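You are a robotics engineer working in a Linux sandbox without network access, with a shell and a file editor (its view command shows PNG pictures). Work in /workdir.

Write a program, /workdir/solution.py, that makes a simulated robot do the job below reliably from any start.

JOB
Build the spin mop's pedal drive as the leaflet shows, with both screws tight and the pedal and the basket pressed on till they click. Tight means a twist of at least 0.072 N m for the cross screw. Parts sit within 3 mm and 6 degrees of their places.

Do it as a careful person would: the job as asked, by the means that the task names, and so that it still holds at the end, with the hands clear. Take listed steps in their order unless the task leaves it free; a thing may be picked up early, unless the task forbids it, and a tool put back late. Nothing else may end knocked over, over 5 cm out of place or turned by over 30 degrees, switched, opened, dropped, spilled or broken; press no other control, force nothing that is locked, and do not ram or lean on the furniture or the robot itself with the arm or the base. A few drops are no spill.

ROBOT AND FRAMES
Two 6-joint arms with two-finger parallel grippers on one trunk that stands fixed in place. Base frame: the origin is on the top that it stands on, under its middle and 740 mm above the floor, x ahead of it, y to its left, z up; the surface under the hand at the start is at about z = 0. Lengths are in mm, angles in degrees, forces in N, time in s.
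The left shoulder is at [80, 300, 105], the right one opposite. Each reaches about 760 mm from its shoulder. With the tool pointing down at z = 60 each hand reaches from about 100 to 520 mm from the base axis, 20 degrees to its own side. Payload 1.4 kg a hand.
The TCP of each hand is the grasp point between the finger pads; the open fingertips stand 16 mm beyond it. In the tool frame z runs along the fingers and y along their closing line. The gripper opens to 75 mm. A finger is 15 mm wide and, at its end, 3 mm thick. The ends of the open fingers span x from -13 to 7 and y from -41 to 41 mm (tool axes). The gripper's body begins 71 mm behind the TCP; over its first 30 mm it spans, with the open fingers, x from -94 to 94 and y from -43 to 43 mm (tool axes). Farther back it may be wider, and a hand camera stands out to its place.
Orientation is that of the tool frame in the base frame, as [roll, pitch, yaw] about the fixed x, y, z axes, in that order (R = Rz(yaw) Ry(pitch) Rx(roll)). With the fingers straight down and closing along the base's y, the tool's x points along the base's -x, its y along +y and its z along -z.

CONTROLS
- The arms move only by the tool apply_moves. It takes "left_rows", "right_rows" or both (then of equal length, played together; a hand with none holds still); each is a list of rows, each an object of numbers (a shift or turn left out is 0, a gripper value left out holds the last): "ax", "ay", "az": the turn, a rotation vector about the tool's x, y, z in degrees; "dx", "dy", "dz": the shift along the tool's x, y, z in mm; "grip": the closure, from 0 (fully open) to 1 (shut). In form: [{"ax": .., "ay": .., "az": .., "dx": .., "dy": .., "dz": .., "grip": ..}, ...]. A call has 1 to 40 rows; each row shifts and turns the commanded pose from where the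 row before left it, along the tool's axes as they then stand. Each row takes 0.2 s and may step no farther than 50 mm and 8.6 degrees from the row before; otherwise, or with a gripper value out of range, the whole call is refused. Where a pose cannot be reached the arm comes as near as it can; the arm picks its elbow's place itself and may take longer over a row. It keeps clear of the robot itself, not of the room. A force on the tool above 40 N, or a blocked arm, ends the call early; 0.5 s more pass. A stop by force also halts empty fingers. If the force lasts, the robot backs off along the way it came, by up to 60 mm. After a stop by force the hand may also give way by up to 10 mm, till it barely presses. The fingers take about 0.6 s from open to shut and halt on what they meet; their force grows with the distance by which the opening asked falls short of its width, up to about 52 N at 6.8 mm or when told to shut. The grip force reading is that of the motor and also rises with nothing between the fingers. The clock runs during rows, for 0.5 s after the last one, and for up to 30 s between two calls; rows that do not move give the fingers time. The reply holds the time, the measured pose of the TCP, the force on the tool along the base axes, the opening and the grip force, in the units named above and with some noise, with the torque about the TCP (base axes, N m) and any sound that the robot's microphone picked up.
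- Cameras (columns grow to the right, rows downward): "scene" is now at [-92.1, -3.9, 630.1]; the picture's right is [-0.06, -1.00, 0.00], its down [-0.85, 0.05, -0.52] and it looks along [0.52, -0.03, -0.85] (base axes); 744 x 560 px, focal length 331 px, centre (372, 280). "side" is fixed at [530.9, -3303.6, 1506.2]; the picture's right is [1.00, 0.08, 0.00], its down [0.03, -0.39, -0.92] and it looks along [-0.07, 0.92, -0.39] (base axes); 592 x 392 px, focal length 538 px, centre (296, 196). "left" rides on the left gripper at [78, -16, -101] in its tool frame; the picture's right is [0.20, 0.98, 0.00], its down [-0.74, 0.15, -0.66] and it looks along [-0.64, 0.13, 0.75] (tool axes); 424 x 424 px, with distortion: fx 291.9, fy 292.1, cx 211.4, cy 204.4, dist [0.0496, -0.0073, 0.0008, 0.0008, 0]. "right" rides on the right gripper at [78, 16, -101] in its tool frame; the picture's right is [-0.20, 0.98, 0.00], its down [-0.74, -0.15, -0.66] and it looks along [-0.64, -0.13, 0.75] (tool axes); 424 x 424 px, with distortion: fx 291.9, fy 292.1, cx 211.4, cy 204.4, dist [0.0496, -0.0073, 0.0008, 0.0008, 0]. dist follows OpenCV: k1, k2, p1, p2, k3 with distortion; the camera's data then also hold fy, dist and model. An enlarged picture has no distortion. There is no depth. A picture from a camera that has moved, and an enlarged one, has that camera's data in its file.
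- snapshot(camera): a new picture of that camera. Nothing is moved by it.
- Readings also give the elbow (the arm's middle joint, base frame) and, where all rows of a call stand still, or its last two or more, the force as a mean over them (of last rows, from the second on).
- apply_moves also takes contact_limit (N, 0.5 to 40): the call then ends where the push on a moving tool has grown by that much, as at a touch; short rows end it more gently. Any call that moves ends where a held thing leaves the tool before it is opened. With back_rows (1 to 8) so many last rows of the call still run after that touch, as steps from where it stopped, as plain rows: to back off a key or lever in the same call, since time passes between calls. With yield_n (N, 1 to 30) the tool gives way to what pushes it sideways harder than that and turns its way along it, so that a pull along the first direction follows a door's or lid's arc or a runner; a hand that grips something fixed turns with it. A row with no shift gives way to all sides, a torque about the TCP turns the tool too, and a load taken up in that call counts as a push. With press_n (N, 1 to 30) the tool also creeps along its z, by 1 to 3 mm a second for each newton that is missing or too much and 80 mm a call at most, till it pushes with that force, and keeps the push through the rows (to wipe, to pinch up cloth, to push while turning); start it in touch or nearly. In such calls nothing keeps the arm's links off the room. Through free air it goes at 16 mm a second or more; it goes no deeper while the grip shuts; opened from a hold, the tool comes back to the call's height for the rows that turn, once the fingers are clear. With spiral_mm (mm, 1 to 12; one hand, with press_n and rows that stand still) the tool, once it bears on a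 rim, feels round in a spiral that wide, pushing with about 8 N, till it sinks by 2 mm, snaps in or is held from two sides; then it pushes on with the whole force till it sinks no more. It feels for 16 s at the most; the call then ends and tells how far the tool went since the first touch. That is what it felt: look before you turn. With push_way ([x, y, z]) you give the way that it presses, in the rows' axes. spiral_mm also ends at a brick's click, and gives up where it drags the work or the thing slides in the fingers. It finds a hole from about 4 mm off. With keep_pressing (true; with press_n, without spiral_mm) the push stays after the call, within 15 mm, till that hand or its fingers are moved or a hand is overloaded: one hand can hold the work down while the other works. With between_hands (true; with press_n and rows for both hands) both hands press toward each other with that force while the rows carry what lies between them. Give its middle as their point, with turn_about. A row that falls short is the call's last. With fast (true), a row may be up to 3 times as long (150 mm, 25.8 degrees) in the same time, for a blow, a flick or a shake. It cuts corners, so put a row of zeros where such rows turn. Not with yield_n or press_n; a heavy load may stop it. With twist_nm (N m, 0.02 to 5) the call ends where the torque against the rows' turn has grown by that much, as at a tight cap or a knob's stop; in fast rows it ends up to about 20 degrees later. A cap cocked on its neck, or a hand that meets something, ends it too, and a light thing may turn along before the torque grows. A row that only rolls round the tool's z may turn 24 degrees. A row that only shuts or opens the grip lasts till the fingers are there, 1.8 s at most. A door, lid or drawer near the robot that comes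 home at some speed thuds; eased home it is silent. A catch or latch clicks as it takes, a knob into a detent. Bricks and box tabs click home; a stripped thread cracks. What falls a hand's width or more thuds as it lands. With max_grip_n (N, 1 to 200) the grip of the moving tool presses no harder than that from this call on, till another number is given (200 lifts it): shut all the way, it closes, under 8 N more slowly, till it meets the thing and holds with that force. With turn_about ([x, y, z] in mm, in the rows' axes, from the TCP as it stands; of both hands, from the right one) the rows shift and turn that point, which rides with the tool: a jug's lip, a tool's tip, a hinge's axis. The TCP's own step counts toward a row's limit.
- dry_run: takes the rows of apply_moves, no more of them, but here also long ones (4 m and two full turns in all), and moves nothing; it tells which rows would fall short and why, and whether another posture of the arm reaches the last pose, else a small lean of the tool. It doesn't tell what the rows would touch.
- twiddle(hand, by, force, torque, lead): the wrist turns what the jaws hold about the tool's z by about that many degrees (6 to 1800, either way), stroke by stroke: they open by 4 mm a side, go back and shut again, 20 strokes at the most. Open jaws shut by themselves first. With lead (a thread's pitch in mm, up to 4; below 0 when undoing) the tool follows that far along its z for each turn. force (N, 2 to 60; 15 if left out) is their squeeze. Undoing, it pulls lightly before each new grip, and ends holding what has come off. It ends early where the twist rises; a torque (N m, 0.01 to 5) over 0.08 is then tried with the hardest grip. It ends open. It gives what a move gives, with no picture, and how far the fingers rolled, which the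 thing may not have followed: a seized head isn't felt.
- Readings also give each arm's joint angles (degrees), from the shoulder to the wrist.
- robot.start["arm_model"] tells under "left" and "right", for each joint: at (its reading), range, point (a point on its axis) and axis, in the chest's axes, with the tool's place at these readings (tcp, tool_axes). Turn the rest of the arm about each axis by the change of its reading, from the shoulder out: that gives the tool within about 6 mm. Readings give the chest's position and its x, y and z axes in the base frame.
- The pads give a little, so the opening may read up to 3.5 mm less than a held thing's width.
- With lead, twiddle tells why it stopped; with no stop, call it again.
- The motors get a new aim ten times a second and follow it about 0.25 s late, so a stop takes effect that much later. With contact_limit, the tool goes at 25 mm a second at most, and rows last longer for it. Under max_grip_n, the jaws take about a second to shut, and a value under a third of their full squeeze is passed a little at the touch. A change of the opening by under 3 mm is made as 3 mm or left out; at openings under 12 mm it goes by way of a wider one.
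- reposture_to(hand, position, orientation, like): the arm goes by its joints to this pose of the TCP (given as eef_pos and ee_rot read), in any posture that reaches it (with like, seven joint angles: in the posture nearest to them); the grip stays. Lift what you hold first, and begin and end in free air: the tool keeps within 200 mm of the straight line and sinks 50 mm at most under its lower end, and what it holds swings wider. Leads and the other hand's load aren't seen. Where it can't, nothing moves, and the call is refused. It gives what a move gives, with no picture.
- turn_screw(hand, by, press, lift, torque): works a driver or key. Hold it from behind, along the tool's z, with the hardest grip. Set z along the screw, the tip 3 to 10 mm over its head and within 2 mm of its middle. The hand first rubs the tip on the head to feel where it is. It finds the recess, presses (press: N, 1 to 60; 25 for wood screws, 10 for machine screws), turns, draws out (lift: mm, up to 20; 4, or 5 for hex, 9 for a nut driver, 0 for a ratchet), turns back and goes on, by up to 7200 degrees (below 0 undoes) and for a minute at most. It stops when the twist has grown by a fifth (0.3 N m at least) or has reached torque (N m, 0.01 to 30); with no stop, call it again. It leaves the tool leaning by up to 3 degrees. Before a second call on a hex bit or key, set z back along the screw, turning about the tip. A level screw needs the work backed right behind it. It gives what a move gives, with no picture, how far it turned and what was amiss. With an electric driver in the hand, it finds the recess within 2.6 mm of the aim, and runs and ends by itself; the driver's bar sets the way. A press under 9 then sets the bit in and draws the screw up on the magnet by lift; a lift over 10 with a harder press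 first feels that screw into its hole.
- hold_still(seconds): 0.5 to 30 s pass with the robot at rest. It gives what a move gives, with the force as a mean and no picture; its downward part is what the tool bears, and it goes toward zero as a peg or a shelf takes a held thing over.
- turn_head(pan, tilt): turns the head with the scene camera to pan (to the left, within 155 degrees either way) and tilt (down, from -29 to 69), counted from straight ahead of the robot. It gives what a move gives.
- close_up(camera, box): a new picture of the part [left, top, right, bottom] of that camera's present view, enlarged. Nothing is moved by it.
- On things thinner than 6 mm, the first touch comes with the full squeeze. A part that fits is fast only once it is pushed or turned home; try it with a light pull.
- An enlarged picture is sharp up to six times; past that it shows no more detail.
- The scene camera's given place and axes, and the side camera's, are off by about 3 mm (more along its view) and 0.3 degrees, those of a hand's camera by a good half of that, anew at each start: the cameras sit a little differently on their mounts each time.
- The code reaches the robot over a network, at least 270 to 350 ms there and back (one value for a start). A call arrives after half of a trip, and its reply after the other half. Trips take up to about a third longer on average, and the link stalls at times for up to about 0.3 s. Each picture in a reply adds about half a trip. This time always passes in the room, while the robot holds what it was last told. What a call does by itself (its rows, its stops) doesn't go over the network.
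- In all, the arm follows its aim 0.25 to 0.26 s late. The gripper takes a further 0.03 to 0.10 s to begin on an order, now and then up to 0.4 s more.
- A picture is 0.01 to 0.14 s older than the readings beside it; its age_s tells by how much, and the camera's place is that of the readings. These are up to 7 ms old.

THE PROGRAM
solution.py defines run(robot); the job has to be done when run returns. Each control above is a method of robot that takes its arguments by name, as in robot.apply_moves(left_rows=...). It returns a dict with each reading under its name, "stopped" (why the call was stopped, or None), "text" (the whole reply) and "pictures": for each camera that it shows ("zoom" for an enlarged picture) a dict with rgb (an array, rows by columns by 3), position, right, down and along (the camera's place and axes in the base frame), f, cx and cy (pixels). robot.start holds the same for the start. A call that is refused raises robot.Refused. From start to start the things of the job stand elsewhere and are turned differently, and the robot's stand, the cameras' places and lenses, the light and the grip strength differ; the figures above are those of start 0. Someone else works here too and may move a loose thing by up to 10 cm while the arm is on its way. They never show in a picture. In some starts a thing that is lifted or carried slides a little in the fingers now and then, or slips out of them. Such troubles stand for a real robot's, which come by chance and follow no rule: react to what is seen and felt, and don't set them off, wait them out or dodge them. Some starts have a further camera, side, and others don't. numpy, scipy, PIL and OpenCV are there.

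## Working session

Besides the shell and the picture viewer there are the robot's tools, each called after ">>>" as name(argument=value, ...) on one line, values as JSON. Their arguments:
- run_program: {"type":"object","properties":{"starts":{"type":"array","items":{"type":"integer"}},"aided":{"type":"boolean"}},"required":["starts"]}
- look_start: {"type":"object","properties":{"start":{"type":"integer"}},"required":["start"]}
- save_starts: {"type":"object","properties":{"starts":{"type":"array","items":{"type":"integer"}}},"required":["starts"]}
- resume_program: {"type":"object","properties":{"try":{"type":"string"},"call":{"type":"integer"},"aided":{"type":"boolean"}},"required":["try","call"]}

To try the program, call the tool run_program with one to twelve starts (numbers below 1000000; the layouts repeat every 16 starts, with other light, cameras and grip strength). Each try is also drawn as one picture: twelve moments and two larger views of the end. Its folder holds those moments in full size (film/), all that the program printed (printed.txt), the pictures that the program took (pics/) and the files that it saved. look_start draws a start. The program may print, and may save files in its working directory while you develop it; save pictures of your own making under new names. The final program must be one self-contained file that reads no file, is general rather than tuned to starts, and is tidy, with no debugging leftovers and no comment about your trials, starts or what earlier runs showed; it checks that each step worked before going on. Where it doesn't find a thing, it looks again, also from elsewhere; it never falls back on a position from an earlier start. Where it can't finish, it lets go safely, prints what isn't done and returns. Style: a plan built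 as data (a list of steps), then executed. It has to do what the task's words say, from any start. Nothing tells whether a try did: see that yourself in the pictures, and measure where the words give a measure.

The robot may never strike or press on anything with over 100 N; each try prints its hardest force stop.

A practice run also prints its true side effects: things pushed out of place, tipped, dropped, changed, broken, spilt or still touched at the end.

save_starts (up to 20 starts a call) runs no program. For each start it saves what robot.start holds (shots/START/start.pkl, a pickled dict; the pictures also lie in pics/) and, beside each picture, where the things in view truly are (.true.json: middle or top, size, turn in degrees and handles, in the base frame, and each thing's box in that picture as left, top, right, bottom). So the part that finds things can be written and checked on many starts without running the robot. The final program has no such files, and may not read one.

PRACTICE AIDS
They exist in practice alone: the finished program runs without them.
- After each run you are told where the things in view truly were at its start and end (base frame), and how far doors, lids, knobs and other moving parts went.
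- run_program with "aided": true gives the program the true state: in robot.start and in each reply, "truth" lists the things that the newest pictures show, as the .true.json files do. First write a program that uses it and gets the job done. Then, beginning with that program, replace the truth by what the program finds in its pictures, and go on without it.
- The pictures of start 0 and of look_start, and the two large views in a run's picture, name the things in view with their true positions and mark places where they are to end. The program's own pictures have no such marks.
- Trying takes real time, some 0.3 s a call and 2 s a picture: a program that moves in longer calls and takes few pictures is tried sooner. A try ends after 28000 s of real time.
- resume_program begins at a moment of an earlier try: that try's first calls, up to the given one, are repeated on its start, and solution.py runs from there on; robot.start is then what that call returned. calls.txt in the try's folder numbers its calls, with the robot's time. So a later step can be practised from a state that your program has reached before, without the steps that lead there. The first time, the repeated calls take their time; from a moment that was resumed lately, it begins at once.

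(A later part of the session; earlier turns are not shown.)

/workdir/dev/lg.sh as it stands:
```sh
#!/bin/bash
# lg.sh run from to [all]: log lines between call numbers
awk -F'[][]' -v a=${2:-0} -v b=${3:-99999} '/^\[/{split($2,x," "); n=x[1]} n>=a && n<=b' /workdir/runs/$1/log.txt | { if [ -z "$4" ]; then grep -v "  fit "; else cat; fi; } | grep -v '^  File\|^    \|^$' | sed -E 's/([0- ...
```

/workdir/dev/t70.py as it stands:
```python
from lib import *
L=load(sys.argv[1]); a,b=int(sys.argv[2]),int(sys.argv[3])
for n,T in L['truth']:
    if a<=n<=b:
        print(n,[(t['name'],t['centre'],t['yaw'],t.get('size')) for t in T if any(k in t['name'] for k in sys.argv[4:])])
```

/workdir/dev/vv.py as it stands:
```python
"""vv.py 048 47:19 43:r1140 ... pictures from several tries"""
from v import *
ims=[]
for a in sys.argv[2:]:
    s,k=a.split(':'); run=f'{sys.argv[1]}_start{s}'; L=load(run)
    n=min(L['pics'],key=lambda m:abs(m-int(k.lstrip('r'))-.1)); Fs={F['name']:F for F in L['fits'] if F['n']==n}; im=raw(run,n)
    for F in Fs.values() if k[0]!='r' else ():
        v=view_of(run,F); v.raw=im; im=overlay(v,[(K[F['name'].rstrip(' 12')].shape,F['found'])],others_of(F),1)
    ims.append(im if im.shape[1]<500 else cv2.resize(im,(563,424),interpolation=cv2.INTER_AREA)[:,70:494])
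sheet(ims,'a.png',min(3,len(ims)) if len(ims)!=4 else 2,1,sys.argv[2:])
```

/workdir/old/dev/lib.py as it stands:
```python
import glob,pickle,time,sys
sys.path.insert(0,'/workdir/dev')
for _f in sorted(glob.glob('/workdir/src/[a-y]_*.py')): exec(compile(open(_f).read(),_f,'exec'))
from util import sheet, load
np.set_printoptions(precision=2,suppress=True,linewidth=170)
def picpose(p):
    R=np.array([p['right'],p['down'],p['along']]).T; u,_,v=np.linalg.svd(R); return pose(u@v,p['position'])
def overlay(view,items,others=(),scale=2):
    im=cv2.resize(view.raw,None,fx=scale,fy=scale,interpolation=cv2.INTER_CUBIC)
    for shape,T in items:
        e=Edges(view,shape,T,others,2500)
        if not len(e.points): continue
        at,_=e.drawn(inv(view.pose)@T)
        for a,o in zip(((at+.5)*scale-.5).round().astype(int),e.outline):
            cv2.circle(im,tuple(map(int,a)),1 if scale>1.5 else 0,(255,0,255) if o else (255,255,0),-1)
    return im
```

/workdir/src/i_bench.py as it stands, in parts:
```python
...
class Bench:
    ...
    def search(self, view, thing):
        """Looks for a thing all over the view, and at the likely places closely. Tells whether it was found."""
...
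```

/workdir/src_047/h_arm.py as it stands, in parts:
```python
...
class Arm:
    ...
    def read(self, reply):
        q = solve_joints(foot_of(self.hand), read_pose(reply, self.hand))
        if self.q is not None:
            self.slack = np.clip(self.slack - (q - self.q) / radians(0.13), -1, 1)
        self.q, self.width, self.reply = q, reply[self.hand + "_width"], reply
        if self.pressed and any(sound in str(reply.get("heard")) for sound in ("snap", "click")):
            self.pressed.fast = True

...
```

```bash
cd /workdir; cat dev/m17.py; cat dev/sub.py; ls shots; cat dev/dry.py; grep "dry" runs/048_start35/log.txt | sed -n '1,14p' | cut -c1-220
```

```text
def rel(b,step):
    x=b.offset(step); return np.r_[x[:3],degrees(x[3:])].round(1)
def tru(b,cam,screw):
    if not _Dev.last: return ''
    T=_Dev.last; c=[t for t in T if t['name']=='gear cover']; s=[t for t in T if t['name'].startswith('cross screw') and 'driver' not in t['name'] and norm(np.array(t['centre'][:2])-screw.middle[:2])<30]
    return (s and c and round((s[0]['yaw']-c[0]['yaw'])%360)),c and c[0]['yaw'],s and s[0]['centre']

def run(robot):
    n=_STARTS.get(tuple(map(float,robot.start['pictures']['scene']['position'])),100); say('start',n); _Dev.cap=1200; _Dev.wall=55
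    b=Worker(robot,PLAN); b.get_ready(); b.ATTEMPTS=4
    steps=[0,1,4,6,14,15] if n in (5,6,9,10,12) else [0,1,4,6,15,14] if n==13 else [0,6,7,9,11,13] if n in (0,1,3) else [0,6,8,10,12,13]
    if n in (6,10):
        push=Arm.push; Arm.push=lambda s,*a: None if s.load else push(s,*a)
    for k in steps:
        step=PLAN[k]
        if step.mate=='yellow gear' or k==2 and 1 not in steps: step=replace(step,mate=None)
        _dump(b,f'{k} {step.part}')
        try:
            if (n,k) in ((1,7),(12,6)): b.slide_work(step); say('SLID')
            b.perform(step)
        except Trouble as t:
            print('GAVE UP at',k,t); say('GAVE UP',t); b.wind_up()
            if k in (6,7,8): break
    _dump(b,'end'); print('END'); b.wind_up()
def sub(p,*pairs):
    p='/workdir/'+(p if '/' in p else 'src/'+p); s=open(p).read()
    for a,b in zip(pairs[::2],pairs[1::2]):
        assert a in s,(p,a); s=s.replace(a,b)
    open(p,'w').write(s)

def between(p,a,b,new):
    p='/workdir/'+(p if '/' in p else 'src/'+p); s=open(p).read(); i=s.index(a); j=s.index(b,i) if b else len(s); open(p,'w').write(s[:i]+new+s[j:])
0
1
10
11
12
13
14
15
2
3
4
5
6
7
8
9
# whole plan with ideal arms and stubbed sight, on the true layouts
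from t11 import *
import t11, lib, traceback
G=Builder.seats.__globals__; LOG=[]
G['say']=lambda *a: LOG.append(a); G['rel']=G['tru']=lambda *a:''; G['_dump']=lambda *a:None; G['_tb']=traceback
class Refused(Exception): pass
def mk(n):
    class R: start=pickle.load(open(f'/workdir/shots/{n}/start.pkl','rb'))
    R.Refused=Refused; R.hold_still=lambda **k:None
    t11.Builder=lambda r:Worker(R,PLAN); b=bench_for(n); b.rows=0
    S=[]
    for f in glob.glob(f'/workdir/shots/{n}/pics/*.true.json'):
        for t in json.load(open(f))['things']:
            if t['name']=='cross screw' and not any(norm(np.subtract(t['centre'],u['centre']))<5 for u in S): S.append(t)
    for k in (0,1):
        s=b.things[f'screw {k+1}']
        s.put(flat(*S[k]['centre'][:2],radians(S[k]['yaw']))@s.kind.lie if k<len(S) else None)
    rng=np.random.default_rng(n)
    for t in b.things.values():
        if t.place is None and t.name=='leaflet': t.put(flat(800,0,-pi/2))
        if t.place is None:
            sp,room=b.free_spots(t,18); t.put(sp[rng.integers(len(sp))]); print('  (made up',t.name,')')
    b.model.error=None
    for a in b.arms.values(): a.b=b
    return b
def send(s,aims,width=None,**k):
    s.b.rows+=len(aims)+4; s.aim=aims[-1]; d=s.aim-s.q
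    s.q=np.clip(s.q,s.aim+s.LAG[0],s.aim+s.LAG[1])
    if width is not None: s.width=s.grasp.width if width==0 and 'trav' not in k and len(aims)==1 else width
    return True
Arm.first_refused=lambda s,p:None; Arm.send=send; Arm.anchor=lambda s:setattr(s,'aim',s.q); _r=Arm.read; Arm.read=lambda s,r:r and _r(s,r)
_p=Arm.push
def push(s,*a): _p(s,a[0],a[1],0); s.pressed and setattr(s.pressed,"fast",True)
Arm.push=push; Arm.twist=lambda s,p:1
Bench.error=lambda s,c:7; Bench.picture=lambda s,*a:None; Bench.sight=lambda s,*a:True; Handler.see_spring=lambda *a:None
def sr(s,view,thing,starts,*a):
    thing.place=inv(thing.parent.pose)@starts[0]; return True
Bench.sight_rider=sr
class F:
    def __init__(s,T): s.pose=T; s.merit=s.share=1
Bench.fitted=lambda s,v,t,starts,*a:F(starts[0])
Fitter.find_tip=lambda s,v,d,h=None:d.pose[:3,3]; Fitter.feel_length=lambda *a:None
def ft(s,cam,screw):
    who=sys._getframe(1).f_code.co_name; a=radians(8)*(who=='drive' or who=='twirl' and screw.wound>radians(2210)); c=screw.root; ab=pose(at=screw.middle); c.put(ab@spin(-a)@inv(ab)@c.pose); return a
Fitter.follow_turn=ft; Builder.gap_below=lambda *a:0
if __name__=='__main__':
  for n in map(int,sys.argv[1:]):
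    t0=time.time(); b=mk(n); LOG.clear(); T=[]
    try:
        for a in b.arms.values(): b.park(a)
        for st in PLAN: t1=time.time(); b.perform(st); T.append(round(time.time()-t1))
        b.wind_up()
    except Trouble as e: print('GAVE UP',st.text,e)
    except Exception: traceback.print_exc()
    print(n,'rows',b.rows,'cpu',T)
    for l in LOG:
        if l[0]=='sites': print('  site',l[6].round(),round(l[7]),l[5][0].round(),end='')
    print('  ',' | '.join(f'{l[0][:6]} {l[2]:.0f}'+(f'/{l[4]:.0f}' if l[2]>9 else '') for l in LOG if len(l)>1 and isinstance(l[1],str) and l[1]=='direct'))
[749 1090s]   dry right hand would fall short: row 15, 18, 19 (row 15: the arm would meet the robot's body; short by 17.0 mm and 0.0 degrees; no clear posture reaches the last pose from here)
[751 1093s]   dry left hand would fall short: row 22 (row 22: the arm would meet the robot's body; short by 10.0 mm and 0.0 degrees; no clear posture reaches the last pose from here)
[753 1095s]   dry right hand would fall short: row 26 (row 26: the arm would meet the robot's body; short by 6.0 mm and 0.0 degrees; no clear posture reaches the last pose from here; it does with the tool turned by [-1
[755 1097s]   dry right hand would fall short: row 32, 36 (row 32: the arm would meet the robot's body; short by 25.0 mm and 0.0 degrees; no clear posture reaches the last pose from here)
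[757 1100s]   dry right hand would fall short: row 12, 16 (row 12: the arm would meet the robot's body; short by 5.0 mm and 0.0 degrees; no clear posture reaches the last pose from here; it does with the tool turned by
[759 1102s]   dry left hand would fall short: row 21 (row 21: the arm would meet the robot's body; short by 7.0 mm and 0.0 degrees; no clear posture reaches the last pose from here; it does with the tool turned by [-13
[765 1111s]   dry left hand would fall short: row 8, 11, 12 (row 8: the arm would meet the robot's body; short by 6.0 mm and 0.0 degrees; no clear posture reaches the last pose from here)
[769 1118s]   dry right hand would fall short: row 15, 18, 19 (row 15: the arm would meet the robot's body; short by 6.0 mm and 0.0 degrees; no clear posture reaches the last pose from here; it does with the tool turne
[771 1120s]   dry right hand would fall short: row 29, 33 (row 29: the arm would meet the robot's body; short by 34.0 mm and 0.0 degrees; no clear posture reaches the last pose from here)
[773 1122s]   dry left hand would fall short: row 18, 22 (row 18: the arm would meet the robot's body; short by 4.0 mm and 0.0 degrees; no clear posture reaches the last pose from here)
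[779 1131s]   dry left hand would fall short: row 11, 15 (row 11: the arm would meet the robot's body; short by 14.0 mm and 0.0 degrees; no clear posture reaches the last pose from here)
[783 1138s]   dry right hand would fall short: row 12, 16 (row 12: the arm would meet the robot's body; short by 6.0 mm and 0.0 degrees; no clear posture reaches the last pose from here)
[808 1177s]   dry right hand would fall short: row 32, 36 (row 32: the arm would meet the robot's body; short by 24.0 mm and 0.0 degrees; no clear posture reaches the last pose from here)
[812 1183s]   dry left hand would fall short: row 22 (row 22: the arm would meet the robot's body; short by 9.0 mm and 0.0 degrees; no clear posture reaches the last pose from here)
```

```bash
cd /workdir; cp -r src src_048; for n in 33 34 38 39; do k=$(sed -n '/STATE 10 screw/,/STATE 11/p' runs/048_start$n/log.txt | grep TROUBLE | head -1 | sed -E 's/^\[([0-9]+).*/\1/'); echo "== $n $k"; dev/lg.sh 048_start$n $((k-4)) $k all | cut -c1-150; done
```

```text
== 33 630
[626 1059s] fit left cover 1.00/0.97 sh0.33 d [0.7 0.5 2.7] r [-1.3 -0.3 -0.6]
[626 1059s] stroke 431.64 gap 3.84 miss [-0.82 0.76 2.2 ] bias [-0.11 0.83 0.25] [-2.1 0. 1.1] (193, -160.0, [415.0, 282.0, 38.0])
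[627 1061s] pinch -3.81 [-1.25 0.99 1.01] 7.8 [-0.1 -0.5 1.4]
[628 1068s] twirled [1.9 0.3 3.1] [-5.43 2.93 0.55]
[630 1073s] fit left cover 0.15/0.24 sh0.41 d [ 2.7 -0.1 0.1] r [-0. 0.1 -1.7]
[630 1073s] TROUBLE the cover is not where it was seen 
== 34 1255
[1251 2033s] fit right cover 0.97/0.89 sh0.49 d [-1.4 -2. 0.1] r [ 0. -0.2 -0.1]
[1251 2033s] stroke 862.59 gap 2.89 miss [-0.99 1.57 1.55] bias [1.63 1.29 0.36] [-2.6 -2.5 -0.3] (126, -175.0, [422.0, -98.0, 37.0])
[1252 2035s] pinch -3.36 [-0.99 1.87 1.65] 7.8 [-1.2 -2.2 -1. ]
[1253 2042s] twirled [4.5 1.8 5.8] [-1.16 4.09 1.09]
[1255 2047s] fit right cover 0.32/0.26 sh0.63 d [-1.6 20.5 0.3] r [ -0.1 1.5 -11.3]
[1255 2047s] TROUBLE the cover is not where it was seen 
== 38 744
[741 1188s] pinch -1.15 [-0.07 0.21 0.74] 7.7 [ 0. -0.2 0.2]
[742 1195s] twirled [ 5.2 -0.2 4.9] [ 0.2 -1.59 0.31]
[744 1200s] fit right cover 0.05/0.05 sh0.31 d [4. 2.5 0.4] r [ 0.1 -0.1 4.3]
[744 1200s] TROUBLE the cover is not where it was seen 
== 39 822
[819 1288s] pinch -4.73 [-0.8 -0.78 1.04] 7.8 [ 0.8 -0.3 1.3]
[820 1294s] twirled [5.4 2.3 3.8] [-5.16 -0.87 0.68]
[822 1299s] fit right cover 0.34/0.34 sh0.46 d [42.6 14.4 -2. ] r [ -1.4 -0.3 -28.3]
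[822 1299s] TROUBLE the cover is not where it was seen 
```

```bash
cd /workdir/dev; python vv.py 048 33:630 34:1255 38:744 39:822 33:626 38:740; for a in "33 622 650" "34 1247 1275" "38 736 765" "39 814 842"; do set -- $a; python t70.py 048_start$1 $2 $3 cover | grep cover | cut -c1-60 | head -5; done
```

```text
622 [('gear cover', [356.0, 225.0, 32.0], -160.0, [172.0, 94
626 [('gear cover', [357.0, 226.0, 32.0], -160.0, [172.0, 94
630 [('gear cover', [343.0, 322.0, 32.0], 127.0, [172.0, 94.
636 [('gear cover', [343.0, 322.0, 32.0], 127.0, [172.0, 94.
637 [('gear cover', [343.0, 322.0, 32.0], 127.0, [172.0, 94.
1251 [('gear cover', [351.0, -137.0, 32.0], -175.0, [172.0, 
1255 [('gear cover', [403.0, -14.0, 32.0], 81.0, [172.0, 94.
1261 [('gear cover', [403.0, -14.0, 32.0], 81.0, [172.0, 94.
1262 [('gear cover', [403.0, -14.0, 32.0], 81.0, [172.0, 94.
1263 [('gear cover', [403.0, -14.0, 32.0], 81.0, [172.0, 94.
744 [('gear cover', [326.0, -307.0, 32.0], -167.0, [172.0, 9
750 [('gear cover', [326.0, -307.0, 32.0], -167.0, [172.0, 9
751 [('gear cover', [326.0, -307.0, 32.0], -167.0, [172.0, 9
752 [('gear cover', [326.0, -307.0, 32.0], -167.0, [172.0, 9
753 [('gear cover', [326.0, -307.0, 32.0], -167.0, [172.0, 9
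822 [('gear cover', [451.0, -91.0, 32.0], 63.0, [172.0, 94.0
828 [('gear cover', [451.0, -91.0, 32.0], 63.0, [172.0, 94.0
829 [('gear cover', [451.0, -91.0, 32.0], 63.0, [172.0, 94.0
830 [('gear cover', [451.0, -91.0, 32.0], 63.0, [172.0, 94.0
831 [('gear cover', [451.0, -91.0, 32.0], 63.0, [172.0, 94.0
```

View /workdir/pics/a.png

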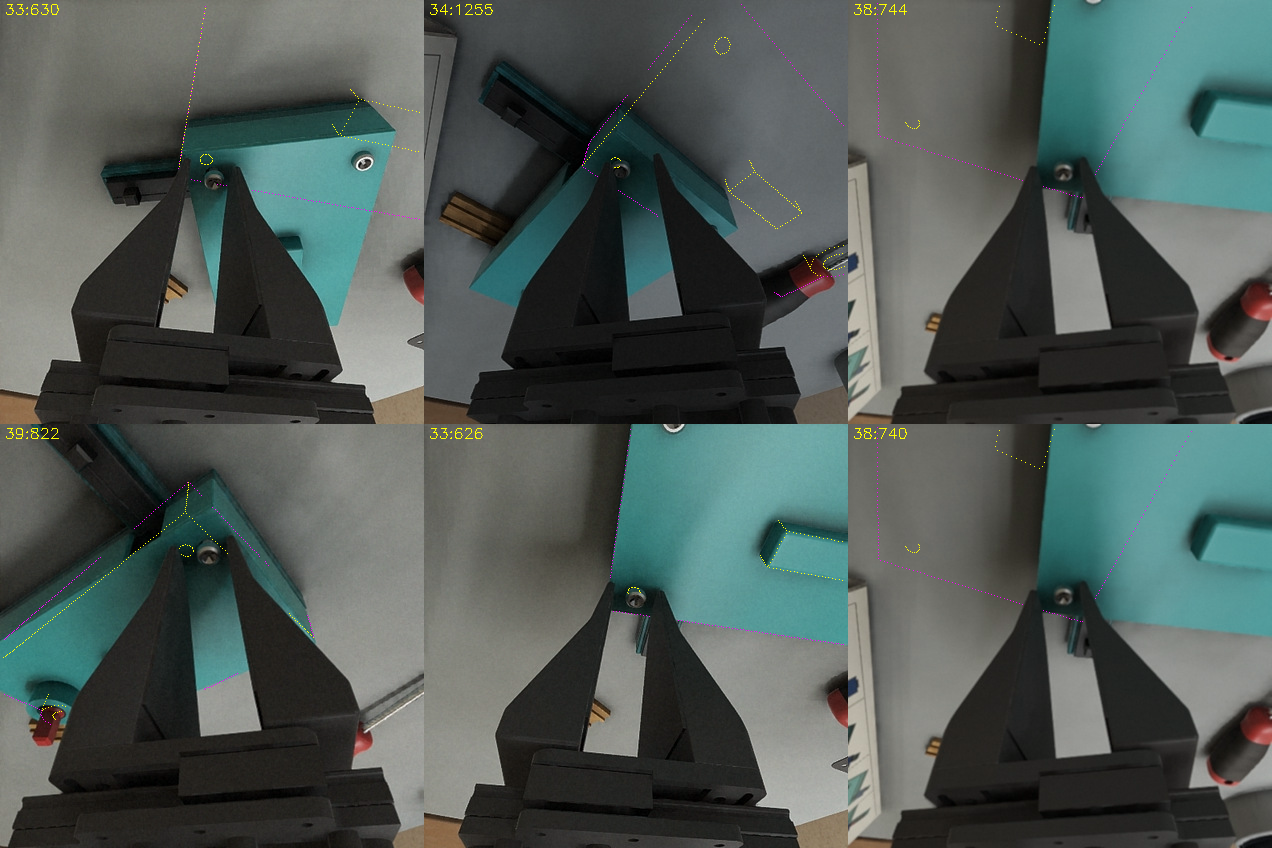

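```bash
cd /workdir; for n in 33 34 38 39; do echo "== $n"; sed -n '/STATE 10 screw/,/STATE 11/p' runs/048_start$n/log.txt | grep -E "stroke|pinch|twirled|TROUBLE" | sed -E 's/([0-9]\.[0-9]{1})[0-9]+/\1/g; s/  +/ /g; s/^\[([0-9]+) [0-9]+s\]//; s/bias \[[^]]*\] \[[^]]*\]//; s/\[ /[/g; s/ \]/]/g; s/miss \[[^]]*\]//; s/\.0([],])/\1/g' | tr '\n' ' ' | sed 's/ pinch/\npinch/g' | cut -c1-220 | head -9; done
```

```text
== 33

pinch -3.8 [-0.4 0.4 3.2] 8.1 [1.6 0.3 0.5]  twirled [3.7 -0.7 5.] [-1.2 -0.6 2.4]  stroke 216.2 gap 4.3   (49, -160, [413, 282, 38]) 
pinch -3.8 [-0.5 1.3 2.4] 7.8 [0.7 -0.4 1.]  twirled [6.4 -0.7 5.6] [-0.1 -1.1 1.7]  stroke 431.6 gap 3.8   (193, -160, [415, 282, 38]) 
pinch -3.8 [-1.2 0.9 1] 7.8 [-0.1 -0.5 1.4]  twirled [1.9 0.3 3.1] [-5.4 2.9 0.5]  TROUBLE the cover is not where it was seen  
pinch -1.9 [-0.1 -0.1 2.1] 7.8 [0.3 -0.4 -1.]  twirled [3.5 -0.9 4.8] [-0.5 1.0 1.7]  stroke 863.7 gap 2.8   (195, 128, [414, 285, 37]) 
pinch -1.9 [-0.8 1.3 1] 7.8 [-2.4 0. 0.2]  twirled [4.3 -1.1 3.8] [-0.9 0.9 0.7]  stroke 1079.6 gap 2.4   (340, 128, [413, 286, 37]) 
pinch -1.9 [1.6 -0.1 2.3] 8.1 [-1.4 -0.5 0.4]  twirled [2.3 -0.2 4.8] [2.2 2.5 1.6]  stroke 1296.2 gap 1.9   (126, 128, [416, 286, 36]) 
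pinch -1.9 [-2.2 0.1 1.8] 7.8 [0.8 0.6 2.1]  twirled [6.6 -0.5 4.] [-1.7 1.0 1]  stroke 1512.0 gap 1.4   (271, 128, [415, 285, 36]) 
pinch -1.9 [0.9 0.5 1.8] 7.8 [-0.8 0.1 0.2]  twirled [4.3 -0.9 4.9] [0.3 1.6 1.2]  stroke 1728.5 gap 0.9   (54, 129, [417, 286, 35]) 
== 34

pinch -3.1 [0.0 0. 1.1] 7.8 [0.5 -0.1 0.4]  twirled [-0.6 0.1 3.9] [-1.1 1.1 0.1]  stroke 215.6 gap 4.3   (47, -174, [425, -95, 38]) 
pinch -3.1 [-0.0 1.9 1.7] 7.8 [1. 1. 1.]  twirled [5.6 3.3 4.5] [-0.2 1.2 0.8]  stroke 431.7 gap 3.8   (193, -174, [427, -95, 38]) 
pinch -3.1 [-1. -1.8 1.3] 7.8 [-4. -2.1 -0.3]  twirled [5.7 1.7 3.9] [-2.6 -0.2 0.7]  stroke 646.7 gap 3.3   (341, -175, [423, -97, 37]) 
pinch -3.3 [-1.2 -0.6 1] 7.8 [0.4 -0.1 -1.]  twirled [5.3 1.9 5.9] [-1.0 -1.5 0.3]  stroke 862.5 gap 2.8   (126, -175, [422, -98, 37]) 
pinch -3.3 [-0.9 1.8 1.6] 7.8 [-1.2 -2.2 -1.]  twirled [4.5 1.8 5.8] [-1.1 4.0 1]  TROUBLE the cover is not where it was seen  
pinch -3.5 [0.3 0.1 2.5] 7.8 [0.7 2.1 0.2]  twirled [-0.6 0.8 3.7] [-1.0 1.5 1.2]  stroke 1294.6 gap 1.9   (161, 81, [424, -92, 36]) 
pinch -3.8 [-0.2 -0.4 1] 7.8 [-2.1 -0.7 -0.1]  twirled [7.1 3.7 5.] [-2.7 -0.0 0.4]  stroke 1507.8 gap 1.4   (310, 78, [424, -93, 36]) 
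pinch -3.4 [-0.7 0.0 0.8] 7.8 [0.4 0.7 1.1]  twirled [5.3 2.3 5.8] [-2.4 2.1 0.7]  stroke 1723.0 gap 1.0   (97, 78, [423, -94, 35]) 
== 38

pinch -1.1 [-0.6 -0.7 1.1] 7.7 [-0.5 0.3 -0.2]  twirled [5.4 -0.1 4.5] [-0.1 -3.2 0.7]  stroke 217.0 gap 4.3   (46, -95, [388, -259, 38]) 
pinch -1.1 [-0.8 -0.6 3.7] 7.7 [3.8 1.1 0.]  twirled [2.8 1.2 5.] [-0.3 -2.8 3]  stroke 433.1 gap 3.8   (192, -95, [388, -260, 38]) 
pinch -1.1 [-1.5 2.3 0.9] 7.7 [-2.2 0.8 0.]  twirled [3.6 -0.2 4.4] [0.5 -2.2 0.8]  stroke 648.7 gap 3.3   (337, -95, [388, -259, 37]) 
pinch -0.9 [-0.0 -0.2 2.5] 7.7 [2.8 0.5 -0.2]  twirled [3.9 -0.2 4.5] [-0.6 -1.5 1.8]  stroke 864.7 gap 2.8   (121, -95, [387, -259, 37]) 
pinch -1.4 [0.0 -0.5 1.4] 7.7 [1.7 1.3 0.]  twirled [4.7 0.4 4.9] [-1. -2.3 0.7]  stroke 1080.1 gap 2.4   (264, -95, [387, -259, 36]) 
pinch -1.4 [-1.4 0.8 2.9] 7.7 [0.9 -0.1 -0.2]  twirled [5.5 0.2 5.3] [-0.5 -1.3 2]  stroke 1296.5 gap 1.9   (48, -94, [386, -260, 36]) 
pinch -1.4 [1.5 -1.3 0.7] 7.7 [-3.6 -0.6 0.5]  twirled [4.1 1. 4.7] [1.8 3.2 0.6]  stroke 1511.4 gap 1.4   (196, -96, [390, -260, 35]) 
pinch -1.1 [-0.0 0.2 0.7] 7.7 [0. -0.2 0.2]  twirled [5.2 -0.2 4.9] [0.2 -1.5 0.3]  TROUBLE the cover is not where it was seen  
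== 39

pinch -2.0 [2.4 1.8 4.1] 7.8 [-1.8 -1. 1.]  twirled [5.1 1.5 4.1] [1.8 1.9 3.4]  stroke 217.4 gap 4.3   (257, 104, [452, -169, 38]) 
pinch -2.1 [0.6 0.3 2.5] 7.8 [5.2 1.4 0.4]  twirled [6.2 2.9 5.9] [-0.1 0.3 1.4]  stroke 434.0 gap 3.8   (42, 104, [453, -168, 38]) 
pinch -2.1 [-1.7 0.3 1.4] 7.8 [2.5 1.2 2.]  twirled [5.3 1.8 4.3] [-2.2 -4.2 1.4]  stroke 643.1 gap 3.3   (193, 98, [449, -171, 37]) 
pinch -4.7 [-0.8 -0.7 1] 7.8 [0.8 -0.3 1.3]  twirled [5.4 2.3 3.8] [-5.1 -0.8 0.6]  TROUBLE the cover is not where it was seen  
pinch -2.0 [1.0 0.2 2.2] 7.8 [-0.2 -0.1 0.7]  twirled [3. 1.8 4.2] [0.6 1.0 1.2]  stroke 1076.0 gap 2.4   (158, 108, [450, -155, 36]) 
pinch -2.0 [-1.7 -0.2 1.3] 7.8 [-1.5 -1.4 0.1]  twirled [5. 2.3 6.9] [-2.0 -4.2 1.7]  stroke 1287.6 gap 1.9   (307, 104, [448, -158, 36]) 
pinch -4.2 [-1.0 -0.7 0.7] 7.8 [0.9 -0.6 1.1]  twirled [5.8 1.1 7.1] [-1.1 -0.9 0.4]  stroke 1503.4 gap 1.4   (94, 104, [449, -158, 36]) 
pinch -3.9 [-0.4 -0.0 1] 7.8 [0.3 0.8 -0.1]  twirled [0.4 -0.7 4.4] [-0.8 -0.0 0.4]  stroke 1717.5 gap 1.0   (241, 103, [448, -159, 35]) 
```

```bash
cd /workdir/dev; cat > t76.py <<'E'
import re,glob,numpy as np
import matplotlib; matplotlib.use('Agg'); import matplotlib.pyplot as P
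E
cat > t76.py <<'E'
import re,glob,sys,numpy as np
rows=[]
for f in sorted(glob.glob(f'/workdir/runs/{sys.argv[1]}_start*/log.txt')):
    wound=0; cur=None
    for l in open(f):
        if 'STATE' in l: wound=0; cur=None; st=l.split('STATE')[1].split()[0]
        m=re.search(r'pinch (\S+) \[(.*?)\] (\S+)',l)
        if m: cur=[f.split('/')[-2],st,4.8*max(0,1-wound/2178),float(m[2].split()[2]),float(m[3]),np.nan,np.nan]; rows.append(cur)
        m=re.search(r'twirled \[.*?\] \[(.*?)\]',l)
        if m and cur: cur[5]=float(m[1].split()[2])
        m=re.search(r'stroke (\S+)',l)
        if m and cur: cur[6]=216-(float(m[1])-wound); wound=float(m[1])
        if 'TROUBLE' in l and cur: cur[6]=99; wound+=216; cur=None
print(len(rows))
A=np.array([r[2:] for r in rows]); ok=A[:,2]>5.6
print('misses',[(r[0][9:],r[1],round(r[2],1),r[3],r[4]) for r in rows if r[4]<5.6])
for lo,hi in ((-1,.3),(.3,.6),(.6,.9),(.9,1.2),(1.2,1.6),(1.6,2.2),(2.2,9)):
    s=ok&(A[:,3]>lo)&(A[:,3]<=hi)&np.isfinite(A[:,4]); print('end height',lo,hi,s.sum(),np.sort(A[s,4])[-8:].round())
for lo,hi in ((-1,.3),(.3,.7),(.7,1.2),(1.2,1.7),(1.7,2.2),(2.2,3),(3,9)):
    s=ok&(A[:,0]>lo)&(A[:,0]<=hi); print('gap',lo,hi,s.sum(),'pinch h',np.percentile(A[s,1],[0,25,50,75,90,100]).round(1),'drop',np.nanpercentile(A[s,1]-A[s,3],[10,50,90]).round(1) if lo>0 else '')
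E
python t76.py 048
```

```text
200
misses []
end height -1 0.3 57 [1. 1. 1. 2. 2. 2. 2. 7.]
end height 0.3 0.6 29 [ 1.  1.  2.  2.  2.  3. 99. 99.]
end height 0.6 0.9 24 [ 1.  1.  1.  1.  2.  7.  8. 99.]
end height 0.9 1.2 12 [ 0.  0.  0.  0.  0.  1.  1. 99.]
end height 1.2 1.6 19 [0. 0. 0. 0. 0. 1. 1. 7.]
end height 1.6 2.2 22 [0. 0. 0. 1. 1. 1. 1. 4.]
end height 2.2 9 17 [0. 0. 0. 0. 0. 0. 1. 1.]
gap -1 0.3 20 pinch h [-2.2  0.3  0.8  0.9  1.   1.1] drop 
gap 0.3 0.7 18 pinch h [-0.3  0.4  0.6  0.8  1.   1.2] drop [-0.1  0.3  0.7]
gap 0.7 1.2 18 pinch h [-1.3  0.3  0.7  0.8  1.1  2. ] drop [-0.3  0.2  0.8]
gap 1.2 1.7 18 pinch h [-0.8  0.3  0.6  0.8  1.4  1.9] drop [0.  0.4 0.8]
gap 1.7 2.2 18 pinch h [-0.3  0.6  0.9  1.1  1.5  2.4] drop [0.1 0.6 1.3]
gap 2.2 3 36 pinch h [0.2 1.3 1.7 2.1 2.8 3.8] drop [0.4 0.9 1.4]
gap 3 9 72 pinch h [0.3 1.4 2.2 2.7 3.7 4.8] drop [0.4 0.8 1.4]
```

```bash
cd /workdir/dev; cat > t77.py <<'E'
import re,glob,sys,numpy as np
rows=[]
for f in sorted(glob.glob(f'/workdir/runs/{sys.argv[1]}_start*/log.txt')):
    for m in re.finditer(r'\[(\d+) \d+s\] stroke \S+ gap (\S+) miss \[(.*?)\].*\n\[(\d+) \d+s\] pinch \S+ \[(.*?)\]',open(f).read()):
        rows.append((int(m[4])-int(m[1]),float(m[2]),float(m[3].split()[2]),float(m[5].split()[2]),int(f.split('start')[1][:2])))
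A=np.array(rows); print(np.unique(A[:,0],return_counts=True))
s=(A[:,0]>1)&(A[:,0]<4)
for r in A[s][np.argsort(.6*A[s,1]-A[s,2])]: print(f'{r[4]:.0f}:{.6*r[1]-r[2]:.1f}>{r[3]-r[2]:.1f}({r[0]-1:.0f})',end='  ')
print()
for lo,hi in ((-1,.7),(.7,1.7),(1.7,2.7),(2.7,9)):
    s=(A[:,1]>lo)&(A[:,1]<=hi); print(lo,hi,np.percentile(A[s,2],[0,10,25,50,75,90,100]).round(1))
E
python t77.py 048
```

```text
(array([1., 2.]), array([85, 20]))
32:0.8>0.9(1)  32:0.9>2.7(1)  38:0.9>2.5(1)  36:0.9>1.2(1)  33:1.0>0.4(1)  36:1.2>1.3(1)  36:1.2>0.8(1)  40:1.3>0.7(1)  47:1.3>1.2(1)  47:1.3>1.9(1)  40:1.3>1.5(1)  36:1.4>1.4(1)  39:1.5>3.0(1)  33:1.5>1.5(1)  47:1.6>4.0(1)  47:1.7>2.0(1)  39:1.8>2.0(1)  40:1.9>1.1(1)  32:2.0>2.2(1)  38:2.5>2.5(1)  
-1 0.7 [-2.  -0.2  0.3  0.7  1.   1.   1.2]
0.7 1.7 [-1.2 -0.1  0.3  0.6  1.2  1.6  2. ]
1.7 2.7 [-0.3 -0.1  0.5  1.1  1.4  2.1  2.3]
2.7 9 [-0.4  0.5  0.9  1.6  2.3  2.7  3.8]
```

```bash
cd /workdir/dev; cat >> t76.py <<'E'
for r in rows:
    if r[6]>3.5 and r[2]>.3: print(r[0],r[1],np.round(r[2:],1))
E
python t76.py 048 | tail -9; python t76.py 046 2>&1 | cut -c1-200; grep -c stroke ../runs/04[4-7]_start*/log.txt | grep -v ":0" | tr '\n' ' '; grep creep ../runs/048_start3[2368]/log.txt | sed -E 's/([0-9]\.[0-9]{2})[0-9]+/\1/g; s/  +/ /g; s/.*start//; s/.log.txt//' | cut -c1-110 | head -30
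```

```text
048_start32 9 [ 4.8  1.2  7.8 -0.1  7.2]
048_start33 10 [ 3.8  1.   7.8  0.6 99. ]
048_start34 10 [ 2.9  1.6  7.8  1.1 99. ]
048_start38 10 [ 1.5  0.7  7.7  0.3 99. ]
048_start39 9 [3.4 1.  7.8 0.7 6.5]
048_start39 10 [3.8 1.4 7.8 1.5 6.9]
048_start39 10 [ 3.4  1.   7.8  0.7 99. ]
048_start39 10 [2.4 1.4 7.8 1.7 4.4]
048_start43 10 [1.9 1.4 8.  0.7 7.5]
0
Traceback (most recent call last):
  File "/workdir/dev/t76.py", line 15, in <module>
    A=np.array([r[2:] for r in rows]); ok=A[:,2]>5.6
                                          ~^^^^^
IndexError: too many indices for array: array is 1-dimensional, but 2 were indexed
../runs/045_start0/log.txt:9 ../runs/045_start1/log.txt:11 ../runs/045_start14/log.txt:10 ../runs/045_start15/log.txt:10 ../runs/045_start2/log.txt:10 32:[802 1207s] creep 2175.86 0.15 [-2.6 3. 3.1] (50, -36.0, [319.0, 14.0, 34.0])
32:[804 1208s] creep 2183.86 0.08 [-4. 4.7 0.4] (50, -42.0, [320.0, 16.0, 34.0])
32:[880 1399s] creep 2173.41 0.07 [0.9 0.1 6.1] (250, -45.0, [275.0, -33.0, 34.0])
32:[882 1400s] creep 2181.41 0.09 [-3.3 -5. 0.4] (249, -48.0, [275.0, -34.0, 34.0])
32:[884 1402s] creep 2189.41 0.08 [-1.4 -1.1 1. ] (248, -51.0, [275.0, -33.0, 34.0])
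33:[597 1002s] creep 2171.91 0.14 [-2.8 -0.1 3.2] (33, -154.0, [438.0, 218.0, 34.0])
33:[599 1004s] creep 2179.91 0.01 [ 0.6 -0.1 0.9] (31, -160.0, [437.0, 218.0, 34.0])
33:[708 1243s] creep 2173.38 0.08 [-4.6 0.2 4.7] (334, 125.0, [417.0, 285.0, 34.0])
33:[710 1245s] creep 2181.38 0.06 [ 0.9 -0.1 -0.2] (326, 125.0, [417.0, 284.0, 34.0])
33:[712 1247s] creep 2189.38 0.09 [-3.9 -0.6 0.7] (318, 125.0, [417.0, 284.0, 34.0])
33:[714 1249s] creep 2197.38 0.06 [-4.6 -0.1 1. ] (310, 125.0, [417.0, 284.0, 34.0])
33:[716 1250s] creep 2205.38 0.03 [-2.6 -0.2 0.2] (302, 125.0, [417.0, 284.0, 34.0])
33:[718 1252s] creep 2213.38 0.09 [-1. 1. 1.6] (295, 125.0, [417.0, 285.0, 34.0])
33:[720 1254s] creep 2221.38 0.07 [-5.4 0.8 -0.5] (287, 125.0, [417.0, 285.0, 34.0])
33:[722 1256s] creep 2229.38 0.11 [-6.5 0.9 -1.1] (279, 125.0, [417.0, 284.0, 34.0])
33:[724 1258s] creep 2237.38 0.10 [-4.5 0. -0.2] (272, 125.0, [417.0, 285.0, 34.0])
33:[726 1260s] creep 2245.38 0.12 [-6.8 0.8 0.5] (268, 124.0, [416.0, 284.0, 34.0])
33:[728 1262s] creep 2253.38 0.08 [-6. 0.9 -0.4] (266, 119.0, [415.0, 284.0, 34.0])
36:[650 1054s] creep 2173.23 0.14 [-2.2 0.2 3.3] (292, 57.0, [189.0, 168.0, 34.0])
36:[652 1056s] creep 2181.23 0.14 [0.2 2.3 2.5] (290, 57.0, [189.0, 169.0, 34.0])
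36:[654 1058s] creep 2189.23 0.11 [-1.7 0.9 0.5] (290, 57.0, [189.0, 169.0, 34.0])
36:[656 1060s] creep 2197.23 0.17 [ 1. -0.5 1.6] (290, 57.0, [189.0, 169.0, 34.0])
36:[658 1061s] creep 2205.23 0.09 [-2.8 2.4 -0.5] (289, 57.0, [189.0, 169.0, 34.0])
36:[660 1063s] creep 2213.23 0.13 [-1.4 1.3 0.2] (289, 57.0, [189.0, 169.0, 34.0])
36:[662 1065s] creep 2221.23 0.06 [-1.6 2. -0.8] (289, 57.0, [189.0, 169.0, 34.0])
36:[664 1067s] creep 2229.23 0.06 [-1.5 1.2 0.6] (287, 57.0, [189.0, 169.0, 34.0])
36:[666 1068s] creep 2237.23 0.08 [-1.7 1.9 -0.5] (284, 56.0, [188.0, 170.0, 34.0])
36:[668 1070s] creep 2245.23 0.10 [-3. 2.1 0.6] (283, 56.0, [188.0, 170.0, 34.0])
36:[670 1072s] creep 2253.23 0.09 [0.8 0.3 2. ] (283, 56.0, [188.0, 170.0, 34.0])
36:[672 1074s] creep 2261.23 0.10 [0. 2.1 1.3] (283, 56.0, [188.0, 170.0, 34.0])
```

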